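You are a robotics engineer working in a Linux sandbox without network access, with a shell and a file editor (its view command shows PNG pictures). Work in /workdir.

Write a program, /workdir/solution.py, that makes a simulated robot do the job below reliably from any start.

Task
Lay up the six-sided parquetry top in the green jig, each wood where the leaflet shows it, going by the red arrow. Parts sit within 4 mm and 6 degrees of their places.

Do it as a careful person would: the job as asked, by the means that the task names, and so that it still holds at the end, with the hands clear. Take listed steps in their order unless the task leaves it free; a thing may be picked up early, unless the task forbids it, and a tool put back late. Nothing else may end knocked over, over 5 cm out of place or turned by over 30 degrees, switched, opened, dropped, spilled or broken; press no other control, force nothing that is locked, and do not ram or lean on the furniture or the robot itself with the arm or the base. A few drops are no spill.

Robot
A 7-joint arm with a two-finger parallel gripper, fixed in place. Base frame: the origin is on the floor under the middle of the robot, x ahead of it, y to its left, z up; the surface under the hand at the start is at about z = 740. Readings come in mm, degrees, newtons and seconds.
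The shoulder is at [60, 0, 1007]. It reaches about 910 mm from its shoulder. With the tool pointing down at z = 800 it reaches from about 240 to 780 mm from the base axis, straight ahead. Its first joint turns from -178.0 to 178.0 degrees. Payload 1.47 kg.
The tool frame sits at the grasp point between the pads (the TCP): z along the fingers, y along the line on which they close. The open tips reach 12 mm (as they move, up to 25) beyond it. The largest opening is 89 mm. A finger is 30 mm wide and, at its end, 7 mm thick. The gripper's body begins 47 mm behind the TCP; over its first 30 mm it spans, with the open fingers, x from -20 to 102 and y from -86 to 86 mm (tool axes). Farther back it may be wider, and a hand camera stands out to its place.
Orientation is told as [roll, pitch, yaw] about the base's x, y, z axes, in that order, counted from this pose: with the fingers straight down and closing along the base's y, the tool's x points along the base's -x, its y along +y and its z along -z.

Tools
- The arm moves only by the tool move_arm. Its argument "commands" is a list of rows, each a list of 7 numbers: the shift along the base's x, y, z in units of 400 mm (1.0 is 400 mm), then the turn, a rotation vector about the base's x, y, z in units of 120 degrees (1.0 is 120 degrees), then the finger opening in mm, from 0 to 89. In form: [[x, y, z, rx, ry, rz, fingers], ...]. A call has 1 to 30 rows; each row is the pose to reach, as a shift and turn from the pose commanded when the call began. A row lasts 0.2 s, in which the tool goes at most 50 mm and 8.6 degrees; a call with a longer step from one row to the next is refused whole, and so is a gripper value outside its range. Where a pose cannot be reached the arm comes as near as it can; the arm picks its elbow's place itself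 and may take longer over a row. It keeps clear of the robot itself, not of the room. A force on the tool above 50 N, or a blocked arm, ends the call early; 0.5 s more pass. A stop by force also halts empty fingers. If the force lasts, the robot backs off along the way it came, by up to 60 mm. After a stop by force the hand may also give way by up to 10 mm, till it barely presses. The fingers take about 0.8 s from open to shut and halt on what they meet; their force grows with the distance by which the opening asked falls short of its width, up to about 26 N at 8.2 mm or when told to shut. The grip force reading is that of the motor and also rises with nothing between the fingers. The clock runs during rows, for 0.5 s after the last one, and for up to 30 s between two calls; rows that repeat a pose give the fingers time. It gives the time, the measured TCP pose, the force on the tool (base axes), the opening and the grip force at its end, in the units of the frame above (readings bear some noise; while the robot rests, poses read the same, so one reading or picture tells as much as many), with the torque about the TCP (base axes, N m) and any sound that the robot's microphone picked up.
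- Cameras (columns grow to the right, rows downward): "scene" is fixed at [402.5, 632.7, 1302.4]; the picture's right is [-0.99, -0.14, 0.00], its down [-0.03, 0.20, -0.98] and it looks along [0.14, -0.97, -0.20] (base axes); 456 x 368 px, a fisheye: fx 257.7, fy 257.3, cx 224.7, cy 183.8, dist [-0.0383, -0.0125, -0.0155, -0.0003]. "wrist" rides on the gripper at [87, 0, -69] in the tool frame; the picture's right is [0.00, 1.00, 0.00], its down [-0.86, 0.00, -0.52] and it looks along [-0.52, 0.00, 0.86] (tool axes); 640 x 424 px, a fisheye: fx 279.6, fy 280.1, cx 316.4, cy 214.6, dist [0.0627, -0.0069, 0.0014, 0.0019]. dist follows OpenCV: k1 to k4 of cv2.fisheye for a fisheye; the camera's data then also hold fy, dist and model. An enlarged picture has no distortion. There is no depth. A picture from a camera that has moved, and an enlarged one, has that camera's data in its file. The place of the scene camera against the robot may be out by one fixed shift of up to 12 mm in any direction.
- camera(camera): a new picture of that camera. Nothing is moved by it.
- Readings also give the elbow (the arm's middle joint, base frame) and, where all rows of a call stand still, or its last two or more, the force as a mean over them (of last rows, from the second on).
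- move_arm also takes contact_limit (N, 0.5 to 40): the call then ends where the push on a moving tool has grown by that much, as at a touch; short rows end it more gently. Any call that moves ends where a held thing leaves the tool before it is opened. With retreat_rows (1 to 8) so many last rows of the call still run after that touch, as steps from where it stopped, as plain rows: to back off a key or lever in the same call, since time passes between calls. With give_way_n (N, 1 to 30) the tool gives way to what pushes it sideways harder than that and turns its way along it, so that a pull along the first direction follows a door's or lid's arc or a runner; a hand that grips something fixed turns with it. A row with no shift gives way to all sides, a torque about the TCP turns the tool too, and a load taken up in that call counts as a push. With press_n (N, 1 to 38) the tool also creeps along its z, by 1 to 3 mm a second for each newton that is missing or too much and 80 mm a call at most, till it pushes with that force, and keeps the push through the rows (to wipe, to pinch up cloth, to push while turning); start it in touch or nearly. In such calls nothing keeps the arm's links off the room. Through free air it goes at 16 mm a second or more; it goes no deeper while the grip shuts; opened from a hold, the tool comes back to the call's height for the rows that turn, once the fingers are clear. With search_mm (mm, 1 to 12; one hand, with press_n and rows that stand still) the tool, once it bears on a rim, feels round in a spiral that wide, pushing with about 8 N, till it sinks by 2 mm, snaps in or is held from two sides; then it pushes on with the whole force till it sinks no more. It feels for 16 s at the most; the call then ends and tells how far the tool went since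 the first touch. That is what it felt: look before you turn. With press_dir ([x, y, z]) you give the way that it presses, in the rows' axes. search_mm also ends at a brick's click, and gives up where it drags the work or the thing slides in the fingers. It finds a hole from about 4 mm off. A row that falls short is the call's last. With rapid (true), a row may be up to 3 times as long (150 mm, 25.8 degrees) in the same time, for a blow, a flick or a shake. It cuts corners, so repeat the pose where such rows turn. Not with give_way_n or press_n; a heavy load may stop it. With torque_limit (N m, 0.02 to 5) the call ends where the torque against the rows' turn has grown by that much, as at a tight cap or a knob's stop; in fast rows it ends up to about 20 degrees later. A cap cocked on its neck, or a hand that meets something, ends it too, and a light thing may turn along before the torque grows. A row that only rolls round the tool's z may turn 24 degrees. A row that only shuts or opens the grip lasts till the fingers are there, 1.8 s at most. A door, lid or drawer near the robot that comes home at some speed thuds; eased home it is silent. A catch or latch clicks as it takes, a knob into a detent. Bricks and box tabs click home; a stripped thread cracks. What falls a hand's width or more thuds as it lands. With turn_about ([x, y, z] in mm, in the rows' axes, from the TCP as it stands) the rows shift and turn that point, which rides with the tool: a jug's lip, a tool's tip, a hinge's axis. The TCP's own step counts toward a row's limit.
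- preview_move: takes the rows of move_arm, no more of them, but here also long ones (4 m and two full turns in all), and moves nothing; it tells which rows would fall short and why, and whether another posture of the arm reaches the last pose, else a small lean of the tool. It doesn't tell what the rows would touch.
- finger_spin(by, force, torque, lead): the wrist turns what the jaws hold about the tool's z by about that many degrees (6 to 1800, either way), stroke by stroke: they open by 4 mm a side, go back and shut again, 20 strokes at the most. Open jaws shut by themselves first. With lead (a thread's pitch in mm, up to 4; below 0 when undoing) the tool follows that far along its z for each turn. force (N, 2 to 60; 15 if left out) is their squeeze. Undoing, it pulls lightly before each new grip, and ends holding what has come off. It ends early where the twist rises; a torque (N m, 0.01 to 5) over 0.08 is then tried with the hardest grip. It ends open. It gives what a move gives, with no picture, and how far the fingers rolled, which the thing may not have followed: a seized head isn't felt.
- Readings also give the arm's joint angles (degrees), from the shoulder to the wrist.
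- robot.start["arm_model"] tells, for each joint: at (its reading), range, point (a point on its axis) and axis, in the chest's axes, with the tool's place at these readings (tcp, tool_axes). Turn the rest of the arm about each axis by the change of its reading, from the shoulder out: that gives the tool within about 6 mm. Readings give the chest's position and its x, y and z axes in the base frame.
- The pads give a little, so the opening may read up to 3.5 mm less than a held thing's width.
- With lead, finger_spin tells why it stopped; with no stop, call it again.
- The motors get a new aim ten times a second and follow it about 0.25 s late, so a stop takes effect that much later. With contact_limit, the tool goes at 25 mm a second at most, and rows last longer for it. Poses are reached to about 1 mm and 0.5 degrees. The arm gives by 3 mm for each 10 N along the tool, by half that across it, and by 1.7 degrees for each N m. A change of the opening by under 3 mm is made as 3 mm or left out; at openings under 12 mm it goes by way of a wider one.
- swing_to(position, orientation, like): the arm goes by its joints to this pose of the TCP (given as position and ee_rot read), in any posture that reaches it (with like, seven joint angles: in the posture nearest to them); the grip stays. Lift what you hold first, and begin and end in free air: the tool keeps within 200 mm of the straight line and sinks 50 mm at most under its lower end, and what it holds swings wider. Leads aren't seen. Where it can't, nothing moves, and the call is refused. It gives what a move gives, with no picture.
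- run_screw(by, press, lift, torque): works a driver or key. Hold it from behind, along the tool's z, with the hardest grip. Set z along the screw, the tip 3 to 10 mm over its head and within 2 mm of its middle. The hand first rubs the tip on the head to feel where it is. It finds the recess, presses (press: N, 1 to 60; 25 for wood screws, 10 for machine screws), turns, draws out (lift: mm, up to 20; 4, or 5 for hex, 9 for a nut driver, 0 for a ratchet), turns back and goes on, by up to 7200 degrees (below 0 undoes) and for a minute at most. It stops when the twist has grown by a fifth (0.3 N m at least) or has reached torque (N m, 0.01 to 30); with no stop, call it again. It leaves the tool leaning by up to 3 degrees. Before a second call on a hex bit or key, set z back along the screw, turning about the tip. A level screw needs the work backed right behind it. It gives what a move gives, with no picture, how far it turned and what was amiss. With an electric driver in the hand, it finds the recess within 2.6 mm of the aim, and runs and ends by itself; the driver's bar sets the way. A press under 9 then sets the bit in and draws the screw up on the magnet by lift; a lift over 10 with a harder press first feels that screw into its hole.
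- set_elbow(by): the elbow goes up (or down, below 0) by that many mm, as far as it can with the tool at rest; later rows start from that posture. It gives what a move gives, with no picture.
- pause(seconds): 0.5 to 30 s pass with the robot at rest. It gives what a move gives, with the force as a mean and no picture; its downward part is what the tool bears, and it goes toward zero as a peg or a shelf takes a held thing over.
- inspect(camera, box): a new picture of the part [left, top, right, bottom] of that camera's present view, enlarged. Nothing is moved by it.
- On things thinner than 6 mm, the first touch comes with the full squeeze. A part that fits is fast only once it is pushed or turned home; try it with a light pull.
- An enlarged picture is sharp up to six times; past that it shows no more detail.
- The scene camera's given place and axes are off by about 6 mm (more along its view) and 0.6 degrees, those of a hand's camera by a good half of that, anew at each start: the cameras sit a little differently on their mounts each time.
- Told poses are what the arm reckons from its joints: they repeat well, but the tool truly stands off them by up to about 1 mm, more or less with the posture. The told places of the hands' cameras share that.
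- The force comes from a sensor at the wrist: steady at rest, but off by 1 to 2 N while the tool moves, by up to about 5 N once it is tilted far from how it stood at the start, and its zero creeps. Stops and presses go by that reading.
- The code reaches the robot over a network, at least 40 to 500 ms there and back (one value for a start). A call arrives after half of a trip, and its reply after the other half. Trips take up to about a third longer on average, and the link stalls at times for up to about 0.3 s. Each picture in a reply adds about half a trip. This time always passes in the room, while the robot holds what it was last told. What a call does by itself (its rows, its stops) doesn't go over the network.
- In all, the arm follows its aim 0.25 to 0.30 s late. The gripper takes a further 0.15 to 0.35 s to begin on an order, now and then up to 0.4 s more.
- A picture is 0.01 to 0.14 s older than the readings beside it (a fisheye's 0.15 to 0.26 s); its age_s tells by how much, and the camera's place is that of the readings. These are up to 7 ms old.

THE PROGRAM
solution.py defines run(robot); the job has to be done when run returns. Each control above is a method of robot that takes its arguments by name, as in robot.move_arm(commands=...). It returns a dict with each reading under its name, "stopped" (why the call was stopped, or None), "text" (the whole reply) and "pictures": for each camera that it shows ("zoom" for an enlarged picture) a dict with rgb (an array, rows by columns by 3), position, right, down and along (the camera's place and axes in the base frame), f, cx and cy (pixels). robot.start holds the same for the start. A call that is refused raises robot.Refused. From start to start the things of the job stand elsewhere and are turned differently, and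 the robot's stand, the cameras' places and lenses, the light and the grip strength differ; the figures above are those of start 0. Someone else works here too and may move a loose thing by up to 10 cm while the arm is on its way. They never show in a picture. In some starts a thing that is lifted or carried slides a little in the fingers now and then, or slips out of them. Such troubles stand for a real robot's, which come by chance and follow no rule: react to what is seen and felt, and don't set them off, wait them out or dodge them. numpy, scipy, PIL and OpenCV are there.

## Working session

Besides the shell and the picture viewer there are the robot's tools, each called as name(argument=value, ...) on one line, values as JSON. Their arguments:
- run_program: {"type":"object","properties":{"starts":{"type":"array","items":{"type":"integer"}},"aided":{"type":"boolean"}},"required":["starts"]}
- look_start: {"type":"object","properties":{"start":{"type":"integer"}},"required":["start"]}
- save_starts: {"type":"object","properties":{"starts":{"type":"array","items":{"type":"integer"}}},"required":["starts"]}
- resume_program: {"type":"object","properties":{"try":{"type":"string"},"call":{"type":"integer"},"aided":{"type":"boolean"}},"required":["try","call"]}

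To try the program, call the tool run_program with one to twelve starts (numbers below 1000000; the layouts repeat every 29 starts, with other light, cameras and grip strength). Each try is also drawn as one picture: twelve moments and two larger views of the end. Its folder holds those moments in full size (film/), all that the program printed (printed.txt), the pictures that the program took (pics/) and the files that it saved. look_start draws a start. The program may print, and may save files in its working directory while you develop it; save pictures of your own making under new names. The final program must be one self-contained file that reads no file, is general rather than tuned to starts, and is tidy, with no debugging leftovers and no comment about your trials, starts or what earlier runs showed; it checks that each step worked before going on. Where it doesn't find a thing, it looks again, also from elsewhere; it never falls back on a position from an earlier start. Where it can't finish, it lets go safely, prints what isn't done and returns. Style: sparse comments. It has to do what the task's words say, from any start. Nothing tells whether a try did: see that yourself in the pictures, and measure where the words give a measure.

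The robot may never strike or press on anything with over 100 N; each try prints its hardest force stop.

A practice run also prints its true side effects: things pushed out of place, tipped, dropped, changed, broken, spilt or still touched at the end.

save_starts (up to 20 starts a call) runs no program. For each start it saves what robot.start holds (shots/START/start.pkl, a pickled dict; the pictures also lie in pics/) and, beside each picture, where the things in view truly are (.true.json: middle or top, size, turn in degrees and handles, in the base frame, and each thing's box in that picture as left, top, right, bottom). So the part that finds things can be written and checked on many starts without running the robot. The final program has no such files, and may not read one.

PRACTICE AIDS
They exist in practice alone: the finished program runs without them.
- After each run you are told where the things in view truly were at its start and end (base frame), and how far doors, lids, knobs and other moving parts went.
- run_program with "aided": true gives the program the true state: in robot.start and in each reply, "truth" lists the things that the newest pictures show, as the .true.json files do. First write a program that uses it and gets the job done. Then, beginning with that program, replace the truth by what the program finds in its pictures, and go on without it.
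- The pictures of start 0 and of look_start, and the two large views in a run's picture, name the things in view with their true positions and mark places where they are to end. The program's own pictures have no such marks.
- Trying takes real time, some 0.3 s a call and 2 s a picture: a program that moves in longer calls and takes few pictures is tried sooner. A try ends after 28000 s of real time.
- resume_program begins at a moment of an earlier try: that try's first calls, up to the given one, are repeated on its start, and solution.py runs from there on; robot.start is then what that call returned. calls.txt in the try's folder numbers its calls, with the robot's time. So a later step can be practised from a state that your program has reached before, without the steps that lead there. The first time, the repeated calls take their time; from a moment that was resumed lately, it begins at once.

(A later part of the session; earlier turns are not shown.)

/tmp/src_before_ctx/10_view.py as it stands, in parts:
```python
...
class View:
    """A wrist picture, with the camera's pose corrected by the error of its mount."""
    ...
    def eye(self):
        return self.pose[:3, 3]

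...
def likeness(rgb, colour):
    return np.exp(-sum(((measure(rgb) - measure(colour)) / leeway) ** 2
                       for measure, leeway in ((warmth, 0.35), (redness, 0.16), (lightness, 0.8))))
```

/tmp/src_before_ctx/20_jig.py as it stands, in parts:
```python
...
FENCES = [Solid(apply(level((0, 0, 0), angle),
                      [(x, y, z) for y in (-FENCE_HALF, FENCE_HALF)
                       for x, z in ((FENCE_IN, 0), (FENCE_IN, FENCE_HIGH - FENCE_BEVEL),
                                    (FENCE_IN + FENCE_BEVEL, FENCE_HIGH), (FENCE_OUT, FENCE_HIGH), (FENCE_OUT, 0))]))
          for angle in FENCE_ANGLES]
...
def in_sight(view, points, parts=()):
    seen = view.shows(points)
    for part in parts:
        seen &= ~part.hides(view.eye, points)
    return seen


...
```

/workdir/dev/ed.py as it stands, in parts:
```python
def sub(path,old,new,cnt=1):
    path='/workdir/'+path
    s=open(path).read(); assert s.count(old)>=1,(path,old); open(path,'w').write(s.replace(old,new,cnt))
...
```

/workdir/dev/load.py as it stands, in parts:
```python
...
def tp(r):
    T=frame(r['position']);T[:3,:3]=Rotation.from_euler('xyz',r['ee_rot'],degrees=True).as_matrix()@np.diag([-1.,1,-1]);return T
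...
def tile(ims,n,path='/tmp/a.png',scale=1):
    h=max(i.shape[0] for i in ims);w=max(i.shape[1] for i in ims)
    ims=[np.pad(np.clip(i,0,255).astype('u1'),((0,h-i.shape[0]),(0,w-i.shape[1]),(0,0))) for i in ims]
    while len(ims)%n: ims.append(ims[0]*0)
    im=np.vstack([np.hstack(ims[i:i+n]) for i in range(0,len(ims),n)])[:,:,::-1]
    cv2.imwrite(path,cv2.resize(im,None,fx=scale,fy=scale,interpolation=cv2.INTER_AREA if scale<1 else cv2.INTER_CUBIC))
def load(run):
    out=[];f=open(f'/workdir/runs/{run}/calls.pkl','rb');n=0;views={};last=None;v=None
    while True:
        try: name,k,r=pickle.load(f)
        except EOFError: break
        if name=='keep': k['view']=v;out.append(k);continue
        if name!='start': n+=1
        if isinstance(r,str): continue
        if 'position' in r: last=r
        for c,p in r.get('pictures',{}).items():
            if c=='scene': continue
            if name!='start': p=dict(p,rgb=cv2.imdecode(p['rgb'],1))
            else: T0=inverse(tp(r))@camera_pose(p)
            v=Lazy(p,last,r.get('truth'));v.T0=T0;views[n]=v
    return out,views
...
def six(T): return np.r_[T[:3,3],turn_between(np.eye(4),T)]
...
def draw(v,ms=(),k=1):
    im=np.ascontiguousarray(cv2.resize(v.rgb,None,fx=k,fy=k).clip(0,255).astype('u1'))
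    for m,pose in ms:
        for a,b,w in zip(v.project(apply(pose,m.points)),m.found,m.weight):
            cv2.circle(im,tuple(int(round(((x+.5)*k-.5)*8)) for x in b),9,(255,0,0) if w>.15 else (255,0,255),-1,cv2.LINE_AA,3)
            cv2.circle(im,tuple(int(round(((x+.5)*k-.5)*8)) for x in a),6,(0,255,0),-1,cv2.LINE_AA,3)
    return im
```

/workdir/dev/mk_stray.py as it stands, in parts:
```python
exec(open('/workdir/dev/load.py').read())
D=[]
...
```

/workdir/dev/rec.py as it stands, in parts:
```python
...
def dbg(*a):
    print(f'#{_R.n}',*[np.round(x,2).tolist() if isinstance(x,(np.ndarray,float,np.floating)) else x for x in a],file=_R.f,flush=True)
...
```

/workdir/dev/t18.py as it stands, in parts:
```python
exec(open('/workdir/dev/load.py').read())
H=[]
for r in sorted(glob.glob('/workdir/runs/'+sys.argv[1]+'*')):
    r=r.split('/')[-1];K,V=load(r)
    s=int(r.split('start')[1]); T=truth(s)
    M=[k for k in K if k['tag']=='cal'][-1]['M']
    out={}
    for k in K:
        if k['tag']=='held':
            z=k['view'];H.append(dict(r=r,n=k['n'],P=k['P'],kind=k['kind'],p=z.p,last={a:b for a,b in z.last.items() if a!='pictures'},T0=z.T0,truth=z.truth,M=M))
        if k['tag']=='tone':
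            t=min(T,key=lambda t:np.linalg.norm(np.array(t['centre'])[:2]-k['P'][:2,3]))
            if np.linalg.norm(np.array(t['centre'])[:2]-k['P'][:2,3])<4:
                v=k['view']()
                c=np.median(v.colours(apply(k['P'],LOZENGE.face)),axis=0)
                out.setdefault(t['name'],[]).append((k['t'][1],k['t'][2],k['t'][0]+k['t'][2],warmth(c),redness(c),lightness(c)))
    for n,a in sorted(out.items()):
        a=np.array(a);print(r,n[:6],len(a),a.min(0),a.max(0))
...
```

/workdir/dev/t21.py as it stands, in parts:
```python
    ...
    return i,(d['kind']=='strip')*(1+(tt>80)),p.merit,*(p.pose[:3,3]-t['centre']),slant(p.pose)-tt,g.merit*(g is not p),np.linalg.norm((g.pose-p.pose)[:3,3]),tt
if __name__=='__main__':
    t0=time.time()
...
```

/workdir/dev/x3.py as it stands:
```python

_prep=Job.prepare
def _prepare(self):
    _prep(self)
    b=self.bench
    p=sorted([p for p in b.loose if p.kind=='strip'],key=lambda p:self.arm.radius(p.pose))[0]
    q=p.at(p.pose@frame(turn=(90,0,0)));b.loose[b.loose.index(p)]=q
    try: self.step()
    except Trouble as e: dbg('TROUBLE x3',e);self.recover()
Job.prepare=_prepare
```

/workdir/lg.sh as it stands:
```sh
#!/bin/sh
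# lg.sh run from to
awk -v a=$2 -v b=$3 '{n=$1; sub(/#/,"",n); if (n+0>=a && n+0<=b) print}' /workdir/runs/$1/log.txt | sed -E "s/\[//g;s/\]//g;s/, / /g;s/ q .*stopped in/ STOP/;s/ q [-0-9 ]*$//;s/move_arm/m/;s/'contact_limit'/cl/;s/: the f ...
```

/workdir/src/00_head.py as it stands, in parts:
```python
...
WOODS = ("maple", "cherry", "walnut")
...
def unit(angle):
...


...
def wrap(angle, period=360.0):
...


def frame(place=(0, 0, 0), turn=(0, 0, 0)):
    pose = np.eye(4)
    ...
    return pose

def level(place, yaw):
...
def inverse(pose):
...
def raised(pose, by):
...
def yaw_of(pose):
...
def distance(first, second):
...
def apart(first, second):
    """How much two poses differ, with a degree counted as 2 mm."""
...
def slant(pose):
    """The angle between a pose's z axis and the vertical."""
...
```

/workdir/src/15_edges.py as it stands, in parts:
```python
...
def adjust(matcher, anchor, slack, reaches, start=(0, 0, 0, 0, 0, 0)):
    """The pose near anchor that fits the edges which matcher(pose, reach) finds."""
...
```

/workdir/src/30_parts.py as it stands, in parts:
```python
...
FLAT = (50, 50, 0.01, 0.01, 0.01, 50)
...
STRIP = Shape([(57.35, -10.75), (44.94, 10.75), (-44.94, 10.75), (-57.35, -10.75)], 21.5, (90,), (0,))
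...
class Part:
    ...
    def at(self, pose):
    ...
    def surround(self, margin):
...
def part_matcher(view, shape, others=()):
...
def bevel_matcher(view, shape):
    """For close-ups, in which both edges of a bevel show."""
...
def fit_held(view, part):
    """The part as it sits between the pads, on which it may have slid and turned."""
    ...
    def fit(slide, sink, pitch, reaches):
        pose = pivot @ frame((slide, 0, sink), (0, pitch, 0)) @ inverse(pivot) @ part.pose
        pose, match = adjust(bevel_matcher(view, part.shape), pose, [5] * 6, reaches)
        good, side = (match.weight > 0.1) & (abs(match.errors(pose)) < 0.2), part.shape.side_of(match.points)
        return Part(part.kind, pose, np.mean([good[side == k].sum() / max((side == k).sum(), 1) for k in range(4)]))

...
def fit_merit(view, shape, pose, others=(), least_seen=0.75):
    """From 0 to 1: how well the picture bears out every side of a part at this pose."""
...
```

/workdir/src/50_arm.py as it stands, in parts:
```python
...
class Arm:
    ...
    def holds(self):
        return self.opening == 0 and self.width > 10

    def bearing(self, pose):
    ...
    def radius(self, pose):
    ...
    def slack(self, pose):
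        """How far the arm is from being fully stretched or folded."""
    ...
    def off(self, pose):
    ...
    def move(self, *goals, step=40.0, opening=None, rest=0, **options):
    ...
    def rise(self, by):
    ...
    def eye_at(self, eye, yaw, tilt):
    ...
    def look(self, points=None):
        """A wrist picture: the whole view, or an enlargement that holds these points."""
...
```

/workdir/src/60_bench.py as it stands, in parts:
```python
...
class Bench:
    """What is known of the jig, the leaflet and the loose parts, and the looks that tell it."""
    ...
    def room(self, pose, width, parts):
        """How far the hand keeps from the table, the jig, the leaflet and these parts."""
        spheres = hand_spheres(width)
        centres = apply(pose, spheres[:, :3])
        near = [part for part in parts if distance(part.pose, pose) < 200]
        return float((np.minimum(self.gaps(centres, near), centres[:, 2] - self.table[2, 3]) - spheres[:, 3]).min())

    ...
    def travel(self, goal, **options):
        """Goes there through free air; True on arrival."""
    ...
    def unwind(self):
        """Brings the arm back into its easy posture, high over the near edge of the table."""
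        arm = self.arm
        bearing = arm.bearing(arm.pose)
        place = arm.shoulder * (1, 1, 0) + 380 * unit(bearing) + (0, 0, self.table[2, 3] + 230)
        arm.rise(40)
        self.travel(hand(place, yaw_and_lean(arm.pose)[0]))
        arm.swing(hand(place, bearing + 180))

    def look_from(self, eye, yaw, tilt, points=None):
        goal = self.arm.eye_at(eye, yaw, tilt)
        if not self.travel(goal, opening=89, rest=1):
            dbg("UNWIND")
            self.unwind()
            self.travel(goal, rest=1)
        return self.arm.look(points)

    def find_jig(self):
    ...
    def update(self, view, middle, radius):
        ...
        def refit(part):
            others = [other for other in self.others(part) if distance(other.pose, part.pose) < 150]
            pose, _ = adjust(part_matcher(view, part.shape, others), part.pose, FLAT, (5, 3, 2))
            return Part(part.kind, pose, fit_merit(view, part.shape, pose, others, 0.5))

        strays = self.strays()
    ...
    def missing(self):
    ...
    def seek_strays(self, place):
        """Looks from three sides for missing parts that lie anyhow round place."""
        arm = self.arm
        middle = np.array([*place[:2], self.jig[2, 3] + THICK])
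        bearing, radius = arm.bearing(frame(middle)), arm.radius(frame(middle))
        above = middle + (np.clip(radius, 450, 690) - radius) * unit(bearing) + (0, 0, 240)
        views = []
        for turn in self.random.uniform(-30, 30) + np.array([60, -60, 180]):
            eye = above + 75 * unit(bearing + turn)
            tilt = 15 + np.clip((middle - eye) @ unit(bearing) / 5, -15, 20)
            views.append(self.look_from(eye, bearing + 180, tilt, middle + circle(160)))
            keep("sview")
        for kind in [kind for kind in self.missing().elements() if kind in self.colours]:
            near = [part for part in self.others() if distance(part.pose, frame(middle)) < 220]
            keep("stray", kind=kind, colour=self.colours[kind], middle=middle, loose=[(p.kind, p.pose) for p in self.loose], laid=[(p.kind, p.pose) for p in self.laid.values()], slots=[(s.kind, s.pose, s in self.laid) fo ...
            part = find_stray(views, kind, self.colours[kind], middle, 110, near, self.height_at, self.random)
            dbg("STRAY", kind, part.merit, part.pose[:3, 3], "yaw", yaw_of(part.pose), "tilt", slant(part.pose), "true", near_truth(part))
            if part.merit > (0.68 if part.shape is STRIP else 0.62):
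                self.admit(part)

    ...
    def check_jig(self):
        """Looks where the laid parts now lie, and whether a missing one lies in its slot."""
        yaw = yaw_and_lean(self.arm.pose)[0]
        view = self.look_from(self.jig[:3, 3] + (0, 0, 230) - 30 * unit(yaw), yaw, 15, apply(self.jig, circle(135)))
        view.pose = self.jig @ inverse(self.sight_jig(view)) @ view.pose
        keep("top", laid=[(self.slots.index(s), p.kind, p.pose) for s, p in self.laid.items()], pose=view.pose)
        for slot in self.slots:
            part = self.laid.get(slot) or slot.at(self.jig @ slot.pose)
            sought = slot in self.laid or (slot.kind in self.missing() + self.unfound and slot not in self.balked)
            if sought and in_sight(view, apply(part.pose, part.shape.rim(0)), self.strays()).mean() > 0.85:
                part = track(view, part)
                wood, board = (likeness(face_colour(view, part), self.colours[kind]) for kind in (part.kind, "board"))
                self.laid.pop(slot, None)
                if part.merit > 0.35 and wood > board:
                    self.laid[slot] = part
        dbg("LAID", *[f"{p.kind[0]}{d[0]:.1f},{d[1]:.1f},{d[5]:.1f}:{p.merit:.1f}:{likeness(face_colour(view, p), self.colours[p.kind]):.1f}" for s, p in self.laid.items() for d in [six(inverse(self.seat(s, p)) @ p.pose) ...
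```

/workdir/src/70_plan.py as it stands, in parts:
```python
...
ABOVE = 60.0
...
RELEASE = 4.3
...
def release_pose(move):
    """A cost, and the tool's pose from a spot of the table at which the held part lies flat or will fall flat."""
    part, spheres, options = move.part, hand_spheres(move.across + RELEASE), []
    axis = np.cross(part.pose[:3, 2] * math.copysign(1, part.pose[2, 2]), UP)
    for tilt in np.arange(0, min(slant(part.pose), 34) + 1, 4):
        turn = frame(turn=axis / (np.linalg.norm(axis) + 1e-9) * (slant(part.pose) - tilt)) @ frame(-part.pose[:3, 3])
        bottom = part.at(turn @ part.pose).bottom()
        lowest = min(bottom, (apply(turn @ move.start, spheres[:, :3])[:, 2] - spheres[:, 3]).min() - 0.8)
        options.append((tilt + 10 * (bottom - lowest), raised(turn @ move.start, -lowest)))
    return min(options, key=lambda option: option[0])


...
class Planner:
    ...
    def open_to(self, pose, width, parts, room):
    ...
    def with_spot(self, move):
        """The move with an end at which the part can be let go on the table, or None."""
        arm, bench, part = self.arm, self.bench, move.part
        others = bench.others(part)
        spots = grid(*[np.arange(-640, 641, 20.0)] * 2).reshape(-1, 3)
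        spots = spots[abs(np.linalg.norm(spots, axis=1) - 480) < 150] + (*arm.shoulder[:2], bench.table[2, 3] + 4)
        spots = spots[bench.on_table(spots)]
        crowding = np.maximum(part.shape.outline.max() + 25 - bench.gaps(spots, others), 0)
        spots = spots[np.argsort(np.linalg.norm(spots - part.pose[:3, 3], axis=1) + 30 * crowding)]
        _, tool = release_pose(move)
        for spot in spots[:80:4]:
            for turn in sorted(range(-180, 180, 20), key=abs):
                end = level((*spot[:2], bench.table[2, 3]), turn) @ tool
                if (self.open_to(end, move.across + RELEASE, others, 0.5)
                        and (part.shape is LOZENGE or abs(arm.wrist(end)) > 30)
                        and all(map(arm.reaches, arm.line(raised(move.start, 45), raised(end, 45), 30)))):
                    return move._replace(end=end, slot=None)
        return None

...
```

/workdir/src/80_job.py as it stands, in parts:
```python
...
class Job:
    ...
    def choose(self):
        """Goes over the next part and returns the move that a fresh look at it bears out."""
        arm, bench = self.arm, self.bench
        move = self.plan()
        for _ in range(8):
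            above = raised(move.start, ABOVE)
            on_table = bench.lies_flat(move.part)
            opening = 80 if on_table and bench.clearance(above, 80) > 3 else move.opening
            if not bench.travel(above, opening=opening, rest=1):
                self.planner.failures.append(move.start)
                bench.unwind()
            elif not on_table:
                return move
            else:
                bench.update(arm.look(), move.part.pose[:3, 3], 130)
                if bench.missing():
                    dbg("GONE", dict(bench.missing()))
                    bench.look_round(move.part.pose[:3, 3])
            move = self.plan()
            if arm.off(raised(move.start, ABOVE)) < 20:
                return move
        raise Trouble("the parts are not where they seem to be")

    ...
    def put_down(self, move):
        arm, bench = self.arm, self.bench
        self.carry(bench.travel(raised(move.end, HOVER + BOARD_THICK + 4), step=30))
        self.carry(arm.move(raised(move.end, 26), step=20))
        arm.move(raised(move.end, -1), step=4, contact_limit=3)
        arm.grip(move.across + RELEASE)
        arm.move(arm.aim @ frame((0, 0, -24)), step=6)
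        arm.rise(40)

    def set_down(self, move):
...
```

View /tmp/a.png

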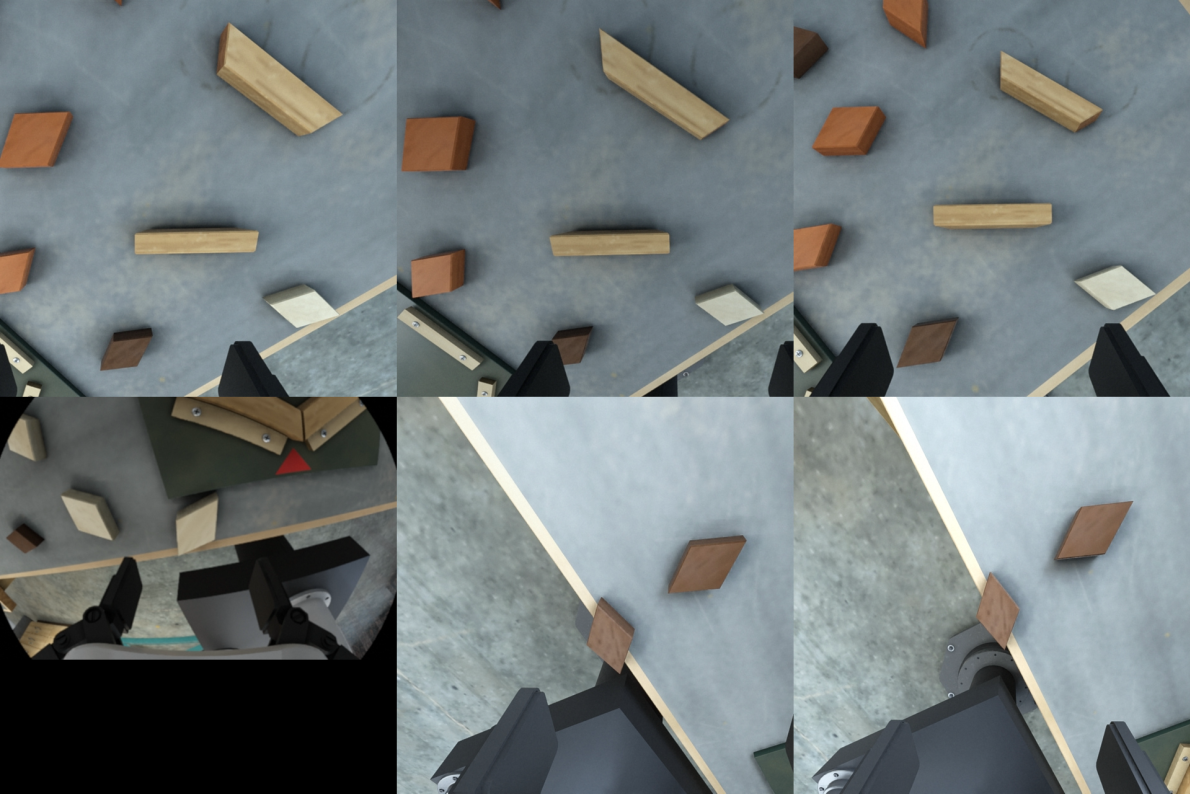

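```bash
cd /workdir && cat > dev/t27.py <<'EOF'
exec(open('/workdir/dev/load.py').read())
import multiprocessing as mp
cv2.setNumThreads(1)
def one(r):
    K,V=load(r);cal=[k for k in K if k['tag']=='cal'][-1];J=cal['J'];out=[]
    b=Bench(None);b.jig=J;rng=np.random.default_rng(0)
    ns=sorted({k['n'] for k in K if k['tag']=='tone'})[:45]
    for n in ns:
        z=V[n];v=z(cal['M'])
        P=[(Part('strip' if 'strip' in t['name'] else t['name'].split()[0],level((*t['centre'][:2],J[2,3]+1),t['yaw']+(180 if t['tilt']>170 else 0))),t) for t in z.truth if t['centre'][2]<753]
        for p,t in P:
            d=np.linalg.norm((p.pose[:3,3]-v.eye)[:2])
            if d>(405 if v.eye[2]>1000 else 200) or in_sight(v,p.surround(4)).mean()<0.9: continue
            others=[q for q,_ in P if q is not p and distance(q.pose,p.pose)<150]
            res=[]
            for P0 in (p.pose,p.pose@level(rng.uniform(8,60)*unit(rng.uniform(0,360)),rng.uniform(-15,15))):
                pose,_=adjust(part_matcher(v,p.shape,others),P0,FLAT,(5,3,2))
                res+=[fit_merit(v,p.shape,pose,others,0.5),apart(pose,P0),apart(pose,p.pose)]
            out.append((int(r.split('start')[1]),n,('strip',*WOODS).index(p.kind),80<t['tilt']<100,d,v.eye[2],*res))
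    return out
if __name__=='__main__':
    E=np.array(sum(mp.Pool(2).map(one,[r.split('/')[-1] for r in sorted(glob.glob('/workdir/runs/'+sys.argv[1]+'*'))],1),[]))
    F=E[E[:,3]==0];print(len(F));print(F[F[:,6]<0.75][:,:8])
    print('side',np.sort(E[E[:,3]==1][:,6])[-12:])
    G=E[E[:,11]>6];print('moved',G[np.argsort(-G[:,9])[:8]][:,[2,9,10,11]])
EOF
OMP_NUM_THREADS=1 OPENBLAS_NUM_THREADS=1 timeout 570 python3 dev/t27.py 013
```

```text
1341
[[  58.     69.      3.      0.     73.93 1010.5     0.45    3.28]
 [  58.    107.      0.      0.    218.38 1048.7     0.57    3.43]
 [  58.    303.      3.      0.    138.99 1010.71    0.69    2.19]
 [  64.     47.      2.      0.    129.28 1009.56    0.73    1.09]
 [  65.     44.      1.      0.    218.28 1049.06    0.62    1.44]
 [  65.    173.      1.      0.    228.77 1010.66    0.58    0.81]
 [  70.     32.      1.      0.    272.87 1079.17    0.62    1.24]
 [  70.     38.      1.      0.    297.16 1049.07    0.71    0.83]
 [  70.    249.      1.      0.     88.09  903.65    0.64    0.73]
 [  73.     37.      1.      0.    249.74 1079.07    0.72    1.34]
 [  73.    351.      1.      0.    250.33 1078.61    0.74    1.34]]
side [0.64 0.64 0.65 0.66 0.7  0.7  0.71 0.71 0.72 0.73 0.74 0.81]
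moved [[ 2.    0.61  2.39 15.58]
 [ 3.    0.55 10.21 19.44]
 [ 2.    0.55  2.58 52.77]
 [ 0.    0.54  5.21  8.24]
 [ 3.    0.53  7.99 10.93]
 [ 2.    0.52  6.46 17.28]
 [ 1.    0.5  16.04 18.35]
 [ 1.    0.5   4.18 62.28]]
```

```bash
cd /workdir && python3 - <<'EOF'
exec(open('/workdir/dev/ed.py').read())
sub('src/10_view.py','(lightness, 0.8)','(lightness, 1.2)')
sub('src/60_bench.py','if part.merit > (0.68 if part.shape is STRIP else 0.62):','if part.merit > 0.62:')
sub('src/60_bench.py','''            return Part(part.kind, pose, fit_merit(view, part.shape, pose, others, 0.5))
''','''            merit = fit_merit(view, part.shape, pose, others, 0.5)
            return Part(part.kind, pose, 0.45 + 0.55 * merit if apart(pose, part.pose) < 2 else merit)
''')
sub('src/60_bench.py','''        goal = self.arm.eye_at(eye, yaw, tilt)
        if not self.travel(goal, opening=89, rest=1):
''','''        arm = self.arm
        goal = arm.eye_at(eye, yaw, tilt)
        while arm.slack(goal) < 0 and arm.radius(goal) > 450:
            goal[:3, 3] -= 10 * unit(arm.bearing(goal))
        self.travel(goal, opening=89, rest=1)
        if arm.off(goal) > 25:
''')
sub('src/60_bench.py','        return self.arm.look(points)\n','        return arm.look(points)\n')
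sub('src/80_job.py','''                    dbg("GONE", dict(bench.missing()))
''','''                    dbg("GONE", dict(bench.missing()))
                    self.planner.failures.append(move.start)
''')
sub('src/70_plan.py','np.arange(0, min(slant(part.pose), 34) + 1, 4)','np.arange(0, min(slant(part.pose), 35) + 1, 5)')
sub('src/70_plan.py','spheres[:, 3]).min() - 0.8)','spheres[:, 3]).min())')
sub('src/70_plan.py','self.open_to(end, move.across + RELEASE, others, 0.5)','self.open_to(raised(end, 2), move.across + RELEASE, others, 1.5)')
sub('src/80_job.py','raised(move.end, -1), step=4','raised(move.end, -1.5), step=4')
sub('src/80_job.py','''        arm.move(arm.aim @ frame((0, 0, -24)), step=6)
        arm.rise(40)
''','''        # Drawn back level, the upper finger tips a leaning part over.
        arm.move(frame((*-24 * arm.aim[:2, 2], 4)) @ arm.aim, step=6)
        arm.rise(ABOVE)
''')
sub('src/50_arm.py','return self.opening == 0 and self.width > 10','return self.opening == 0 and self.width > 10 and self.reply["grasp_force"] > 6')
EOF
cat dev/tid.py; python3 dev/tid.py 013_start72;  ./lg.sh 013_start59 250 267 150 | grep '^#'
```

```text
import glob,sys,re,numpy as np
for d in sorted(glob.glob('/workdir/runs/'+sys.argv[1]+'*')):
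    prev=[];t=None;print(d)
    for l in open(d+'/log.txt'):
        w=l.split()
        if len(w)>3 and w[3]=='tidy': t=[w[0],w[2]]
        if len(w)>1 and w[1]=='pushed' and t: t+=w[2:]
        if len(w)>1 and w[1]=='LAID':
            cur=[q.split(':')[0] for q in w[2:]]
            if t:
                f=lambda q:np.array([float(x) for x in q[1:].split(',')])
                print(*t,[f'{a}>{b[1:]}' for a,b in zip(prev,cur) if abs(f(a)-f(b)).max()>0.55])
            t=None;prev=cur
/workdir/runs/013_start72
#125 strip 0.01 5.0 ['s0.3,0.8,-1.4>0.1,0.2,-0.2']
#192 strip -0.08 6.08 ['s-0.4,-0.5,0.0>-1.0,0.0,0.4', 's-0.6,-0.2,-0.3>-1.0,0.4,0.3', 's0.3,0.9,-0.2>0.2,0.2,0.1']
#201 strip 0.35 5.7 ['s-1.0,0.0,0.4>-0.3,1.2,0.1', 's-1.0,0.4,0.3>0.5,0.5,0.2', 's-0.1,0.6,-0.4>0.8,-0.4,-0.6', 's0.2,0.2,0.1>0.1,-0.7,-0.1', 's3.0,-0.3,-0.1>1.7,-0.5,0.1']
#249 strip -0.29 4.05 ['s-0.3,1.5,0.3>-0.8,0.1,0.0', 's0.9,0.5,-0.1>-0.5,-0.1,-0.2', 's0.9,-0.5,-0.3>-0.4,0.4,-0.1', 's0.1,-0.7,-0.5>-0.1,0.3,-0.1', 's-0.9,-0.4,-0.1>0.6,-0.3,-0.1', 's-1.1,1.0,-0.0>-0.3,-0.2,0.1', 'm-0.9,-0.4,0.3>-1.0,0.9,0.1']
#277 maple -0.46 4.72 ['s0.2,0.3,-0.3>0.8,0.4,-0.5', 'm0.4,-1.6,0.4>-0.2,-0.5,-0.1']
#306 maple 0.17 5.33 ['s-1.0,0.1,0.5>-0.7,0.2,-0.1', 's-0.0,0.6,-0.6>-0.2,0.4,0.2', 'm-1.0,1.0,0.3>-0.5,0.4,0.6', 'm0.2,0.6,2.6>-0.1,0.4,1.7']
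#335 maple -0.32 8.69 ['m-1.5,0.8,0.6>-0.8,0.4,0.6', 'm-1.0,5.2,1.1>0.4,1.1,1.3']
#344 maple 0.23 4.32 ['s0.2,-0.4,-0.1>-0.4,-0.4,0.1', 's0.4,-0.3,-0.0>-0.3,-0.2,-0.0', 'm0.4,1.1,1.3>1.0,1.1,0.6']
#353 maple 1.14 4.29 ['m1.0,1.1,0.6>0.8,0.5,0.1']
#382 maple -0.1 5.15 ['m0.3,1.5,1.3>-0.4,0.9,0.0']
#411 cherry 0.59 6.14 ['s-0.3,-0.7,-0.2>0.5,0.0,-0.5', 'c1.5,1.5,2.0>1.2,0.9,1.2']
#420 cherry 0.01 5.06 ['c1.2,0.9,1.2>1.0,-0.1,0.3']
#449 cherry -0.58 4.94 ['s-0.7,-0.4,0.1>0.0,-0.5,0.0', 's-0.5,-0.7,-0.4>0.3,-0.3,-0.2', 'm-0.5,-0.7,0.3>0.1,-0.9,0.6', 'c-0.0,0.3,0.2>-0.7,-0.3,0.8', 'c-1.4,-1.2,0.1>-1.2,-0.0,-0.3']
#498 cherry 0.65 4.63 ['s-0.2,-0.5,-0.1>-0.3,0.8,-0.1', 's-0.4,-0.4,-0.1>0.2,0.4,0.1', 's-0.4,0.2,-0.2>0.7,-0.1,-0.2', 's-0.1,0.2,0.1>0.2,-1.0,-0.1', 's0.7,-0.1,0.0>-0.3,-0.6,0.0', 's0.4,-0.4,0.1>-0.8,0.1,0.1', 'm-1.4,0.8,-0.1>-0.9,-0.2,-0.1', 'm-0.0,-0.9,0.6>-0.6,-0.0,0.3', 'm0.3,0.3,-0.6>1.0,-0.6,-0.4', 'm0.7,-0.5,-0.7>-0.0,0.6,-1.0', 'c-1.5,-0.6,0.6>-0.3,-0.6,0.4', 'c0.9,-0.5,0.4>-0.1,-0.6,0.4', 'c-1.3,-0.2,-0.2>-0.3,-0.1,-0.2', 'c-0.5,0.1,-0.8>1.0,0.3,-0.6', 'w0.0,0.4,-1.2>-0.5,-0.6,-1.2']
#251 MOVE strip lay 17 655.49 -158.42 749.9 -0.0 -0.0 72.46 r 616 lean 0.0 open 35.5
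#258 held -1.19 0.43 5.05 0.94 -1.31 0.53 0.75
#259 sight 227 0.9
#260 err 0.21 -0.62 -0.04 -0.26 0.04 jig 0.18 0.58 low 0.5
#261 in -0.09 -0.24 7.35 0.31 -0.46 -0.06 0.4 0.3 1.3 -0.15 0.02 -0.02
#263 held -4.44 0.84 -2.15 1.75 10.16 0.06 0.8
#264 sight 235 0.85
#265 err -0.14 -0.11 0.02 0.13 0.03 jig -0.04 0.79 low 0.5
#266 in 0.33 -0.89 10.07 0.28 -0.02 -0.07 0.1 0.3 -0.3 -0.05 -0.01 -0.01
#266 TROUBLE a strip did not go in
```

```bash
cd /workdir && ./lg.sh 013_start59 253 266 200 | grep -v '^#'; cat > dev/t28.py <<'EOF'
exec(open('/workdir/dev/load.py').read())
ims=[]
for a in sys.argv[1:]:
    r,ns=a.split(':');K,V=load(r);M=[k for k in K if k['tag']=='cal'][-1]['M']
    for k in K:
        if k['tag']=='held' and str(k['n']) in ns.split(','):
            v=k['view'](M);p=fit_held(v,Part(k['kind'],k['P']))
            t=min(k['view'].truth or [None],key=lambda t:t and np.linalg.norm(t['centre']-p.pose[:3,3]))
            print(k['n'],p.merit,p.pose[:3,3],yaw_of(p.pose),slant(p.pose),t and (t['centre'],t['yaw'],t['tilt']))
            ims.append(draw(v,[(bevel_matcher(v,p.shape)(p.pose,0.4),p.pose)]))
tile(ims,2)
EOF
python3 dev/t28.py 013_start59:258,263
```

```text
253 m 6 {cl: 4} 592.5 655.3 -158.9 774.8 0.2 -0.1 -107.4 F 0.1 0.8 0.4 T -0.13 -0.01 0.0 w 35.6 0.1
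254 m 2  594.3 655.3 -158.9 775.3 0.2 -0.1 -107.4 F 0.3 0.9 1.0 T -0.16 -0.02 0.0 w 21.6 22.7
255 m 3  595.9 655.3 -158.4 821.6 0.1 -0.1 -107.4 F -0.1 0.7 0.1 T -0.12 -0.02 0.0 w 21.6 22.7
256 m 7  598.4 551.5 5.1 826.0 -0.1 -0.1 -120.5 F -0.1 0.5 -0.2 T -0.08 -0.02 0.0 w 21.6 22.9
257 m 2  599.8 551.9 5.2 818.2 -0.1 0.0 -120.5 F 0.1 0.8 0.3 T -0.13 0.01 0.0 w 21.6 22.9
258 inspect 263 84 385 344 
259 camera  
260 m 3  603.8 551.7 6.5 811.5 1.2 1.4 -119.9 F 0.3 1.2 0.2 T -0.19 0.03 -0.01 w 21.6 23.1
261 m 12 {cl: 10} 607.3 551.3 6.7 796.5 1.2 1.8 -120.0 F 0.4 0.3 1.3 T -0.15 0.02 -0.02 w 21.6 23.0 STOP row 12
262 m 4  609.1 551.5 7.2 822.9 0.7 1.5 -120.0 F 0.0 0.6 -0.1 T -0.09 -0.01 -0.01 w 21.6 23.5
263 inspect 267 87 382 341 
264 camera  
265 m 5  613.5 552.7 11.0 808.0 2.6 -8.9 -120.2 F -0.1 0.8 -0.2 T -0.12 -0.03 0.0 w 21.6 22.6
266 m 11 {cl: 10} 616.7 553.1 10.1 796.4 2.6 -8.6 -120.3 F 0.1 0.3 -0.3 T -0.05 -0.01 -0.01 w 21.6 22.9 STOP row 10
258 0.7396472996378523 [550.95   3.68 787.95] 58.99277352199497 1.7766754509886864 ([552.0, 5.0, 790.0], 60.0, 0)
263 0.804951976066761 [551.65   6.91 794.93] 59.411934569356994 10.509380247804803 ([553.0, 8.0, 796.0], 60.0, 11)
```

View /tmp/a.png

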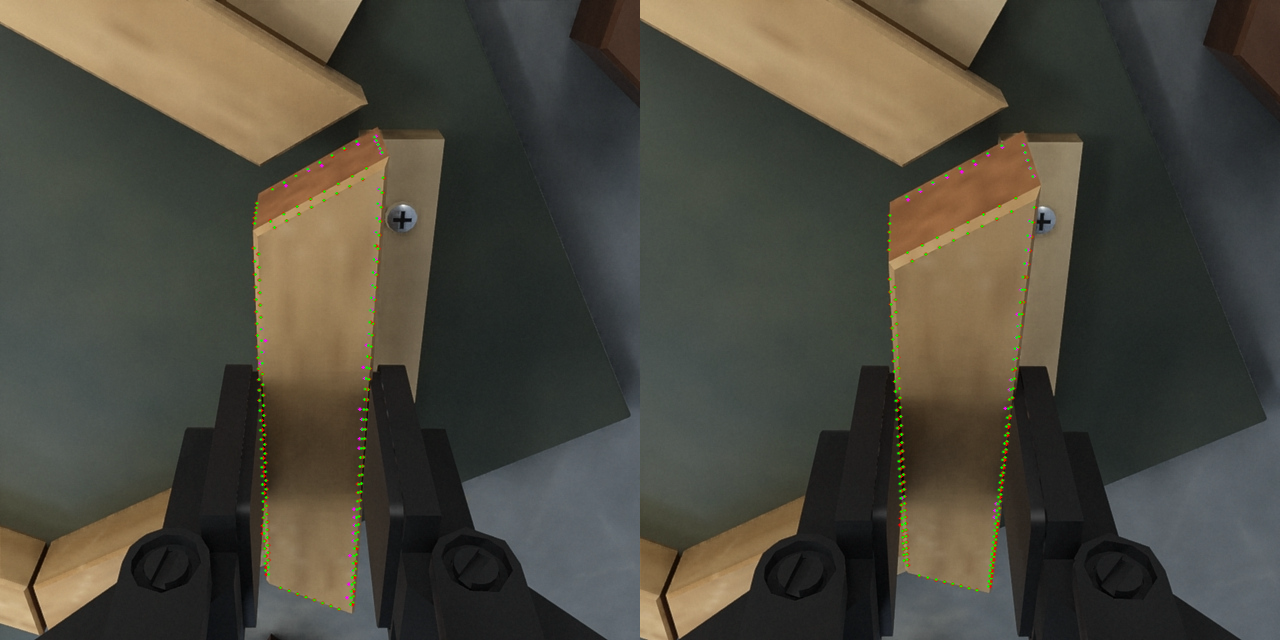

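```bash
cd /workdir && grep " held " runs/013_start59/log.txt | grep '^#'| tr -d '[],' | head -12; cat > dev/t29.py <<'EOF'
import glob,re,sys,numpy as np
np.set_printoptions(suppress=True,precision=2,linewidth=170)
for d in sorted(sum([glob.glob('/workdir/runs/'+a+'*') for a in sys.argv[1:]],[])):
    H=np.array([[float(x) for x in re.findall(r'-?[\d.]+',l)] for l in open(d+'/log.txt') if re.match(r'#\d+ held',l)])
    m=np.median(H[:,1:],0);print(d[-11:],m,'dev',abs(H[:,1:7]-m[:6]).max(0),'min',H[:,7].min())
EOF
python3 dev/t29.py 013
```

```text
#198 held -0.63 0.57 -0.48 0.49 0.26 0.31 0.88
#218 held -0.78 0.48 -0.54 0.31 0.36 0.47 0.88
#238 held -1.44 0.39 -0.46 0.05 0.34 0.35 0.9
#258 held -1.19 0.43 5.05 0.94 -1.31 0.53 0.75
#263 held -4.44 0.84 -2.15 1.75 10.16 0.06 0.8
#286 held -1.18 0.75 1.52 2.22 -0.93 0.72 0.73
#342 held 0.55 0.52 -0.4 0.38 0.04 0.52 0.93
#385 held 0.45 0.44 2.31 0.17 -0.02 0.44 0.89
#405 held 0.29 0.38 -0.57 -0.04 -0.05 0.78 0.86
#424 held 0.01 0.46 -0.45 0.15 0.22 0.3 0.88
#461 held -0.72 0.43 -0.32 0.09 0.06 0.81 0.88
#490 held 0.59 0.4 1.42 -0.05 -2.03 0.6 0.93
013_start58 [-0.41  0.09  0.21 -0.18 -0.07 -0.16  0.93] dev [0.72 0.21 5.12 0.78 0.48 0.36] min 0.87
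013_start59 [-0.14  0.43 -0.35  0.16  0.01  0.45  0.9 ] dev [ 4.3   0.41  5.4   2.06 10.15  0.52] min 0.73
013_start60 [-0.32  0.16 -0.02  0.18  0.    0.11  0.88] dev [0.85 0.27 3.87 0.7  0.83 0.66] min 0.82
013_start61 [-0.22  0.27 -0.3   0.15  0.32 -0.08  0.88] dev [1.15 0.2  5.35 0.51 0.3  0.76] min 0.81
013_start63 [-0.26 -0.05  0.2  -0.06 -0.1   0.01  0.94] dev [0.74 0.2  3.87 0.59 0.42 0.35] min 0.85
013_start64 [-0.24  0.41 -0.34  0.26  0.08 -0.12  0.92] dev [0.92 0.39 2.5  1.47 0.49 0.61] min 0.82
013_start65 [ 0.01  0.17 -0.41  0.06  0.07 -0.07  0.92] dev [1.04 0.19 0.61 0.52 0.4  0.24] min 0.9
013_start66 [ 0.23 -0.16 -0.76 -0.04  0.17  0.26  0.91] dev [0.73 0.24 0.6  0.71 0.48 0.56] min 0.87
013_start70 [-0.35  0.08 -0.08  0.08 -0.12  0.    0.91] dev [0.88 0.3  4.55 0.93 0.55 0.32] min 0.84
013_start71 [-0.11  0.07 -0.29  0.    0.14  0.09  0.91] dev [0.86 0.33 4.98 0.8  0.36 0.4 ] min 0.88
013_start72 [-0.34  0.21  0.42  0.06  0.17  0.11  0.88] dev [0.62 0.69 5.44 2.16 3.44 0.49] min 0.8
013_start73 [ 0.29  0.11 -0.52  0.03  0.16  0.17  0.93] dev [1.36 0.14 5.71 0.38 0.36 0.45] min 0.88
```

```bash
cd /workdir && grep -l held_ dev/*.py; python3 dev/t18.py 013 > /dev/null; cat > dev/t30.py <<'EOF'
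exec(open('/workdir/dev/load.py').read())
import multiprocessing as mp
cv2.setNumThreads(1)
H=sum([pickle.load(open(f,'rb')) for f in sorted(glob.glob('/workdir/dev/held_*.pkl'))],[])
H=[h for h in H if h['truth'] and (h['kind']=='strip')==(sys.argv[1]=='strip')]
def one(i):
    h=H[i];v=View(h['p'],tp(h['last']),h['last']['gripper_width'],h['T0'],h['M'])
    t=min(h['truth'],key=lambda t:np.linalg.norm(t['centre']-h['P'][:3,3]))
    if np.linalg.norm(t['centre']-h['P'][:3,3])>15: return None
    if np.linalg.norm(t['centre']-h['P'][:3,3])<1.5 and i%4: return None
    p=fit_held(v,Part(h['kind'],h['P']))
    e=(p.pose[:3,3]-t['centre'])@v.tool[:3,:3]
    return int(h['r'][:3]),int(h['r'].split('start')[1]),h['n'],p.merit,*e,wrap(yaw_of(p.pose)-t['yaw'],180),slant(p.pose)-min(t['tilt'],180-t['tilt']),*six(inverse(v.tool)@p.pose@inverse(h['P'])@v.tool)
if __name__=='__main__':
    t0=time.time();E=np.array([e for e in mp.Pool(2).map(one,range(len(H)),1) if e]);print(len(E),time.time()-t0)
    print('rms',np.sqrt((E[:,4:9]**2).mean(0)),'merit',np.percentile(E[:,3],[0,5,25,50]))
    print(E[(abs(E[:,4:6]).max(1)>1.4)|(abs(E[:,6])>1.7)|(abs(E[:,7:9]).max(1)>1.3)|(E[:,3]<0.78)])
EOF
export OMP_NUM_THREADS=1 OPENBLAS_NUM_THREADS=1; python3 dev/t30.py strip; sed -i 's/pose, \[5\] \* 6, reaches)/pose, (5, 5, 5, 0.4 if part.shape is STRIP else 5, 5, 5), reaches)/' src/30_parts.py;  python3 dev/t30.py strip
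```

```text
dev/t18.py
dev/t19.py
dev/t20.py
55 15.831778764724731
rms [0.57 0.45 0.62 0.38 0.45] merit [0.68 0.8  0.88 0.9 ]
[[ 12.     6.   213.     0.68   0.34  -0.17  -0.57   0.12   0.03   4.35   0.25  -1.58   0.61 -11.06  -0.07]
 [ 13.    58.   194.     0.95  -1.44  -1.18  -0.49   0.46   0.15   0.22   0.12   1.03  -0.01  -0.05  -0.06]
 [ 13.    59.   258.     0.74  -1.67  -0.24   2.05  -1.01   1.78  -1.21   0.48   5.08   1.08  -1.32   0.52]
 [ 13.    59.   263.     0.8   -1.64  -0.63   1.02  -0.59  -0.49  -4.48   0.82  -2.09   1.71  10.13   0.06]]
55 15.787508726119995
rms [0.74 0.45 0.7  0.38 0.46] merit [0.68 0.76 0.88 0.9 ]
[[ 12.     6.   213.     0.68   0.39  -0.08  -0.58   0.14  -0.03   4.38   0.08  -1.61   0.03 -11.01  -0.14]
 [ 12.     7.   147.     0.74  -0.18   0.51   0.4   -0.12   0.93   0.51  -0.05   0.93  -0.01  -1.93   0.22]
 [ 13.    58.   194.     0.95  -1.43  -1.18  -0.5    0.46   0.13   0.22   0.13   1.02   0.    -0.03  -0.06]
 [ 13.    59.   263.     0.73  -3.45  -0.38   1.85  -0.53  -0.05  -6.61   0.18  -1.23   0.02  10.75   0.12]
 [ 13.    59.   342.     0.77  -2.33   0.82   2.78  -0.89   1.91  -0.29   0.21   2.32  -0.02  -2.01   0.39]]
```

```bash
cd /workdir && sed -i 's/pose, (5, 5, 5, 0.4 if part.shape is STRIP else 5, 5, 5), reaches)/pose, [5] * 6, reaches)/' src/30_parts.py && python3 - <<'EOF'
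exec(open('/workdir/dev/ed.py').read())
sub('src/60_bench.py','''        dbg("LAID"''','''        # The closed border shows the middle better than the fences, which lie lower.
        border = [part.pose[:3, 3] for part in self.laid.values() if part.shape is STRIP]
        if len(border) == len(FENCES):
            error = frame(np.clip(self.jig[:3, 3] - np.mean(border, axis=0), -1, 1) * (1, 1, 0))
            self.laid = {slot: part.at(error @ part.pose) for slot, part in self.laid.items()}
        dbg("LAID"''')
EOF
./build.sh dev/x3.py
```

```text
(no output)
```

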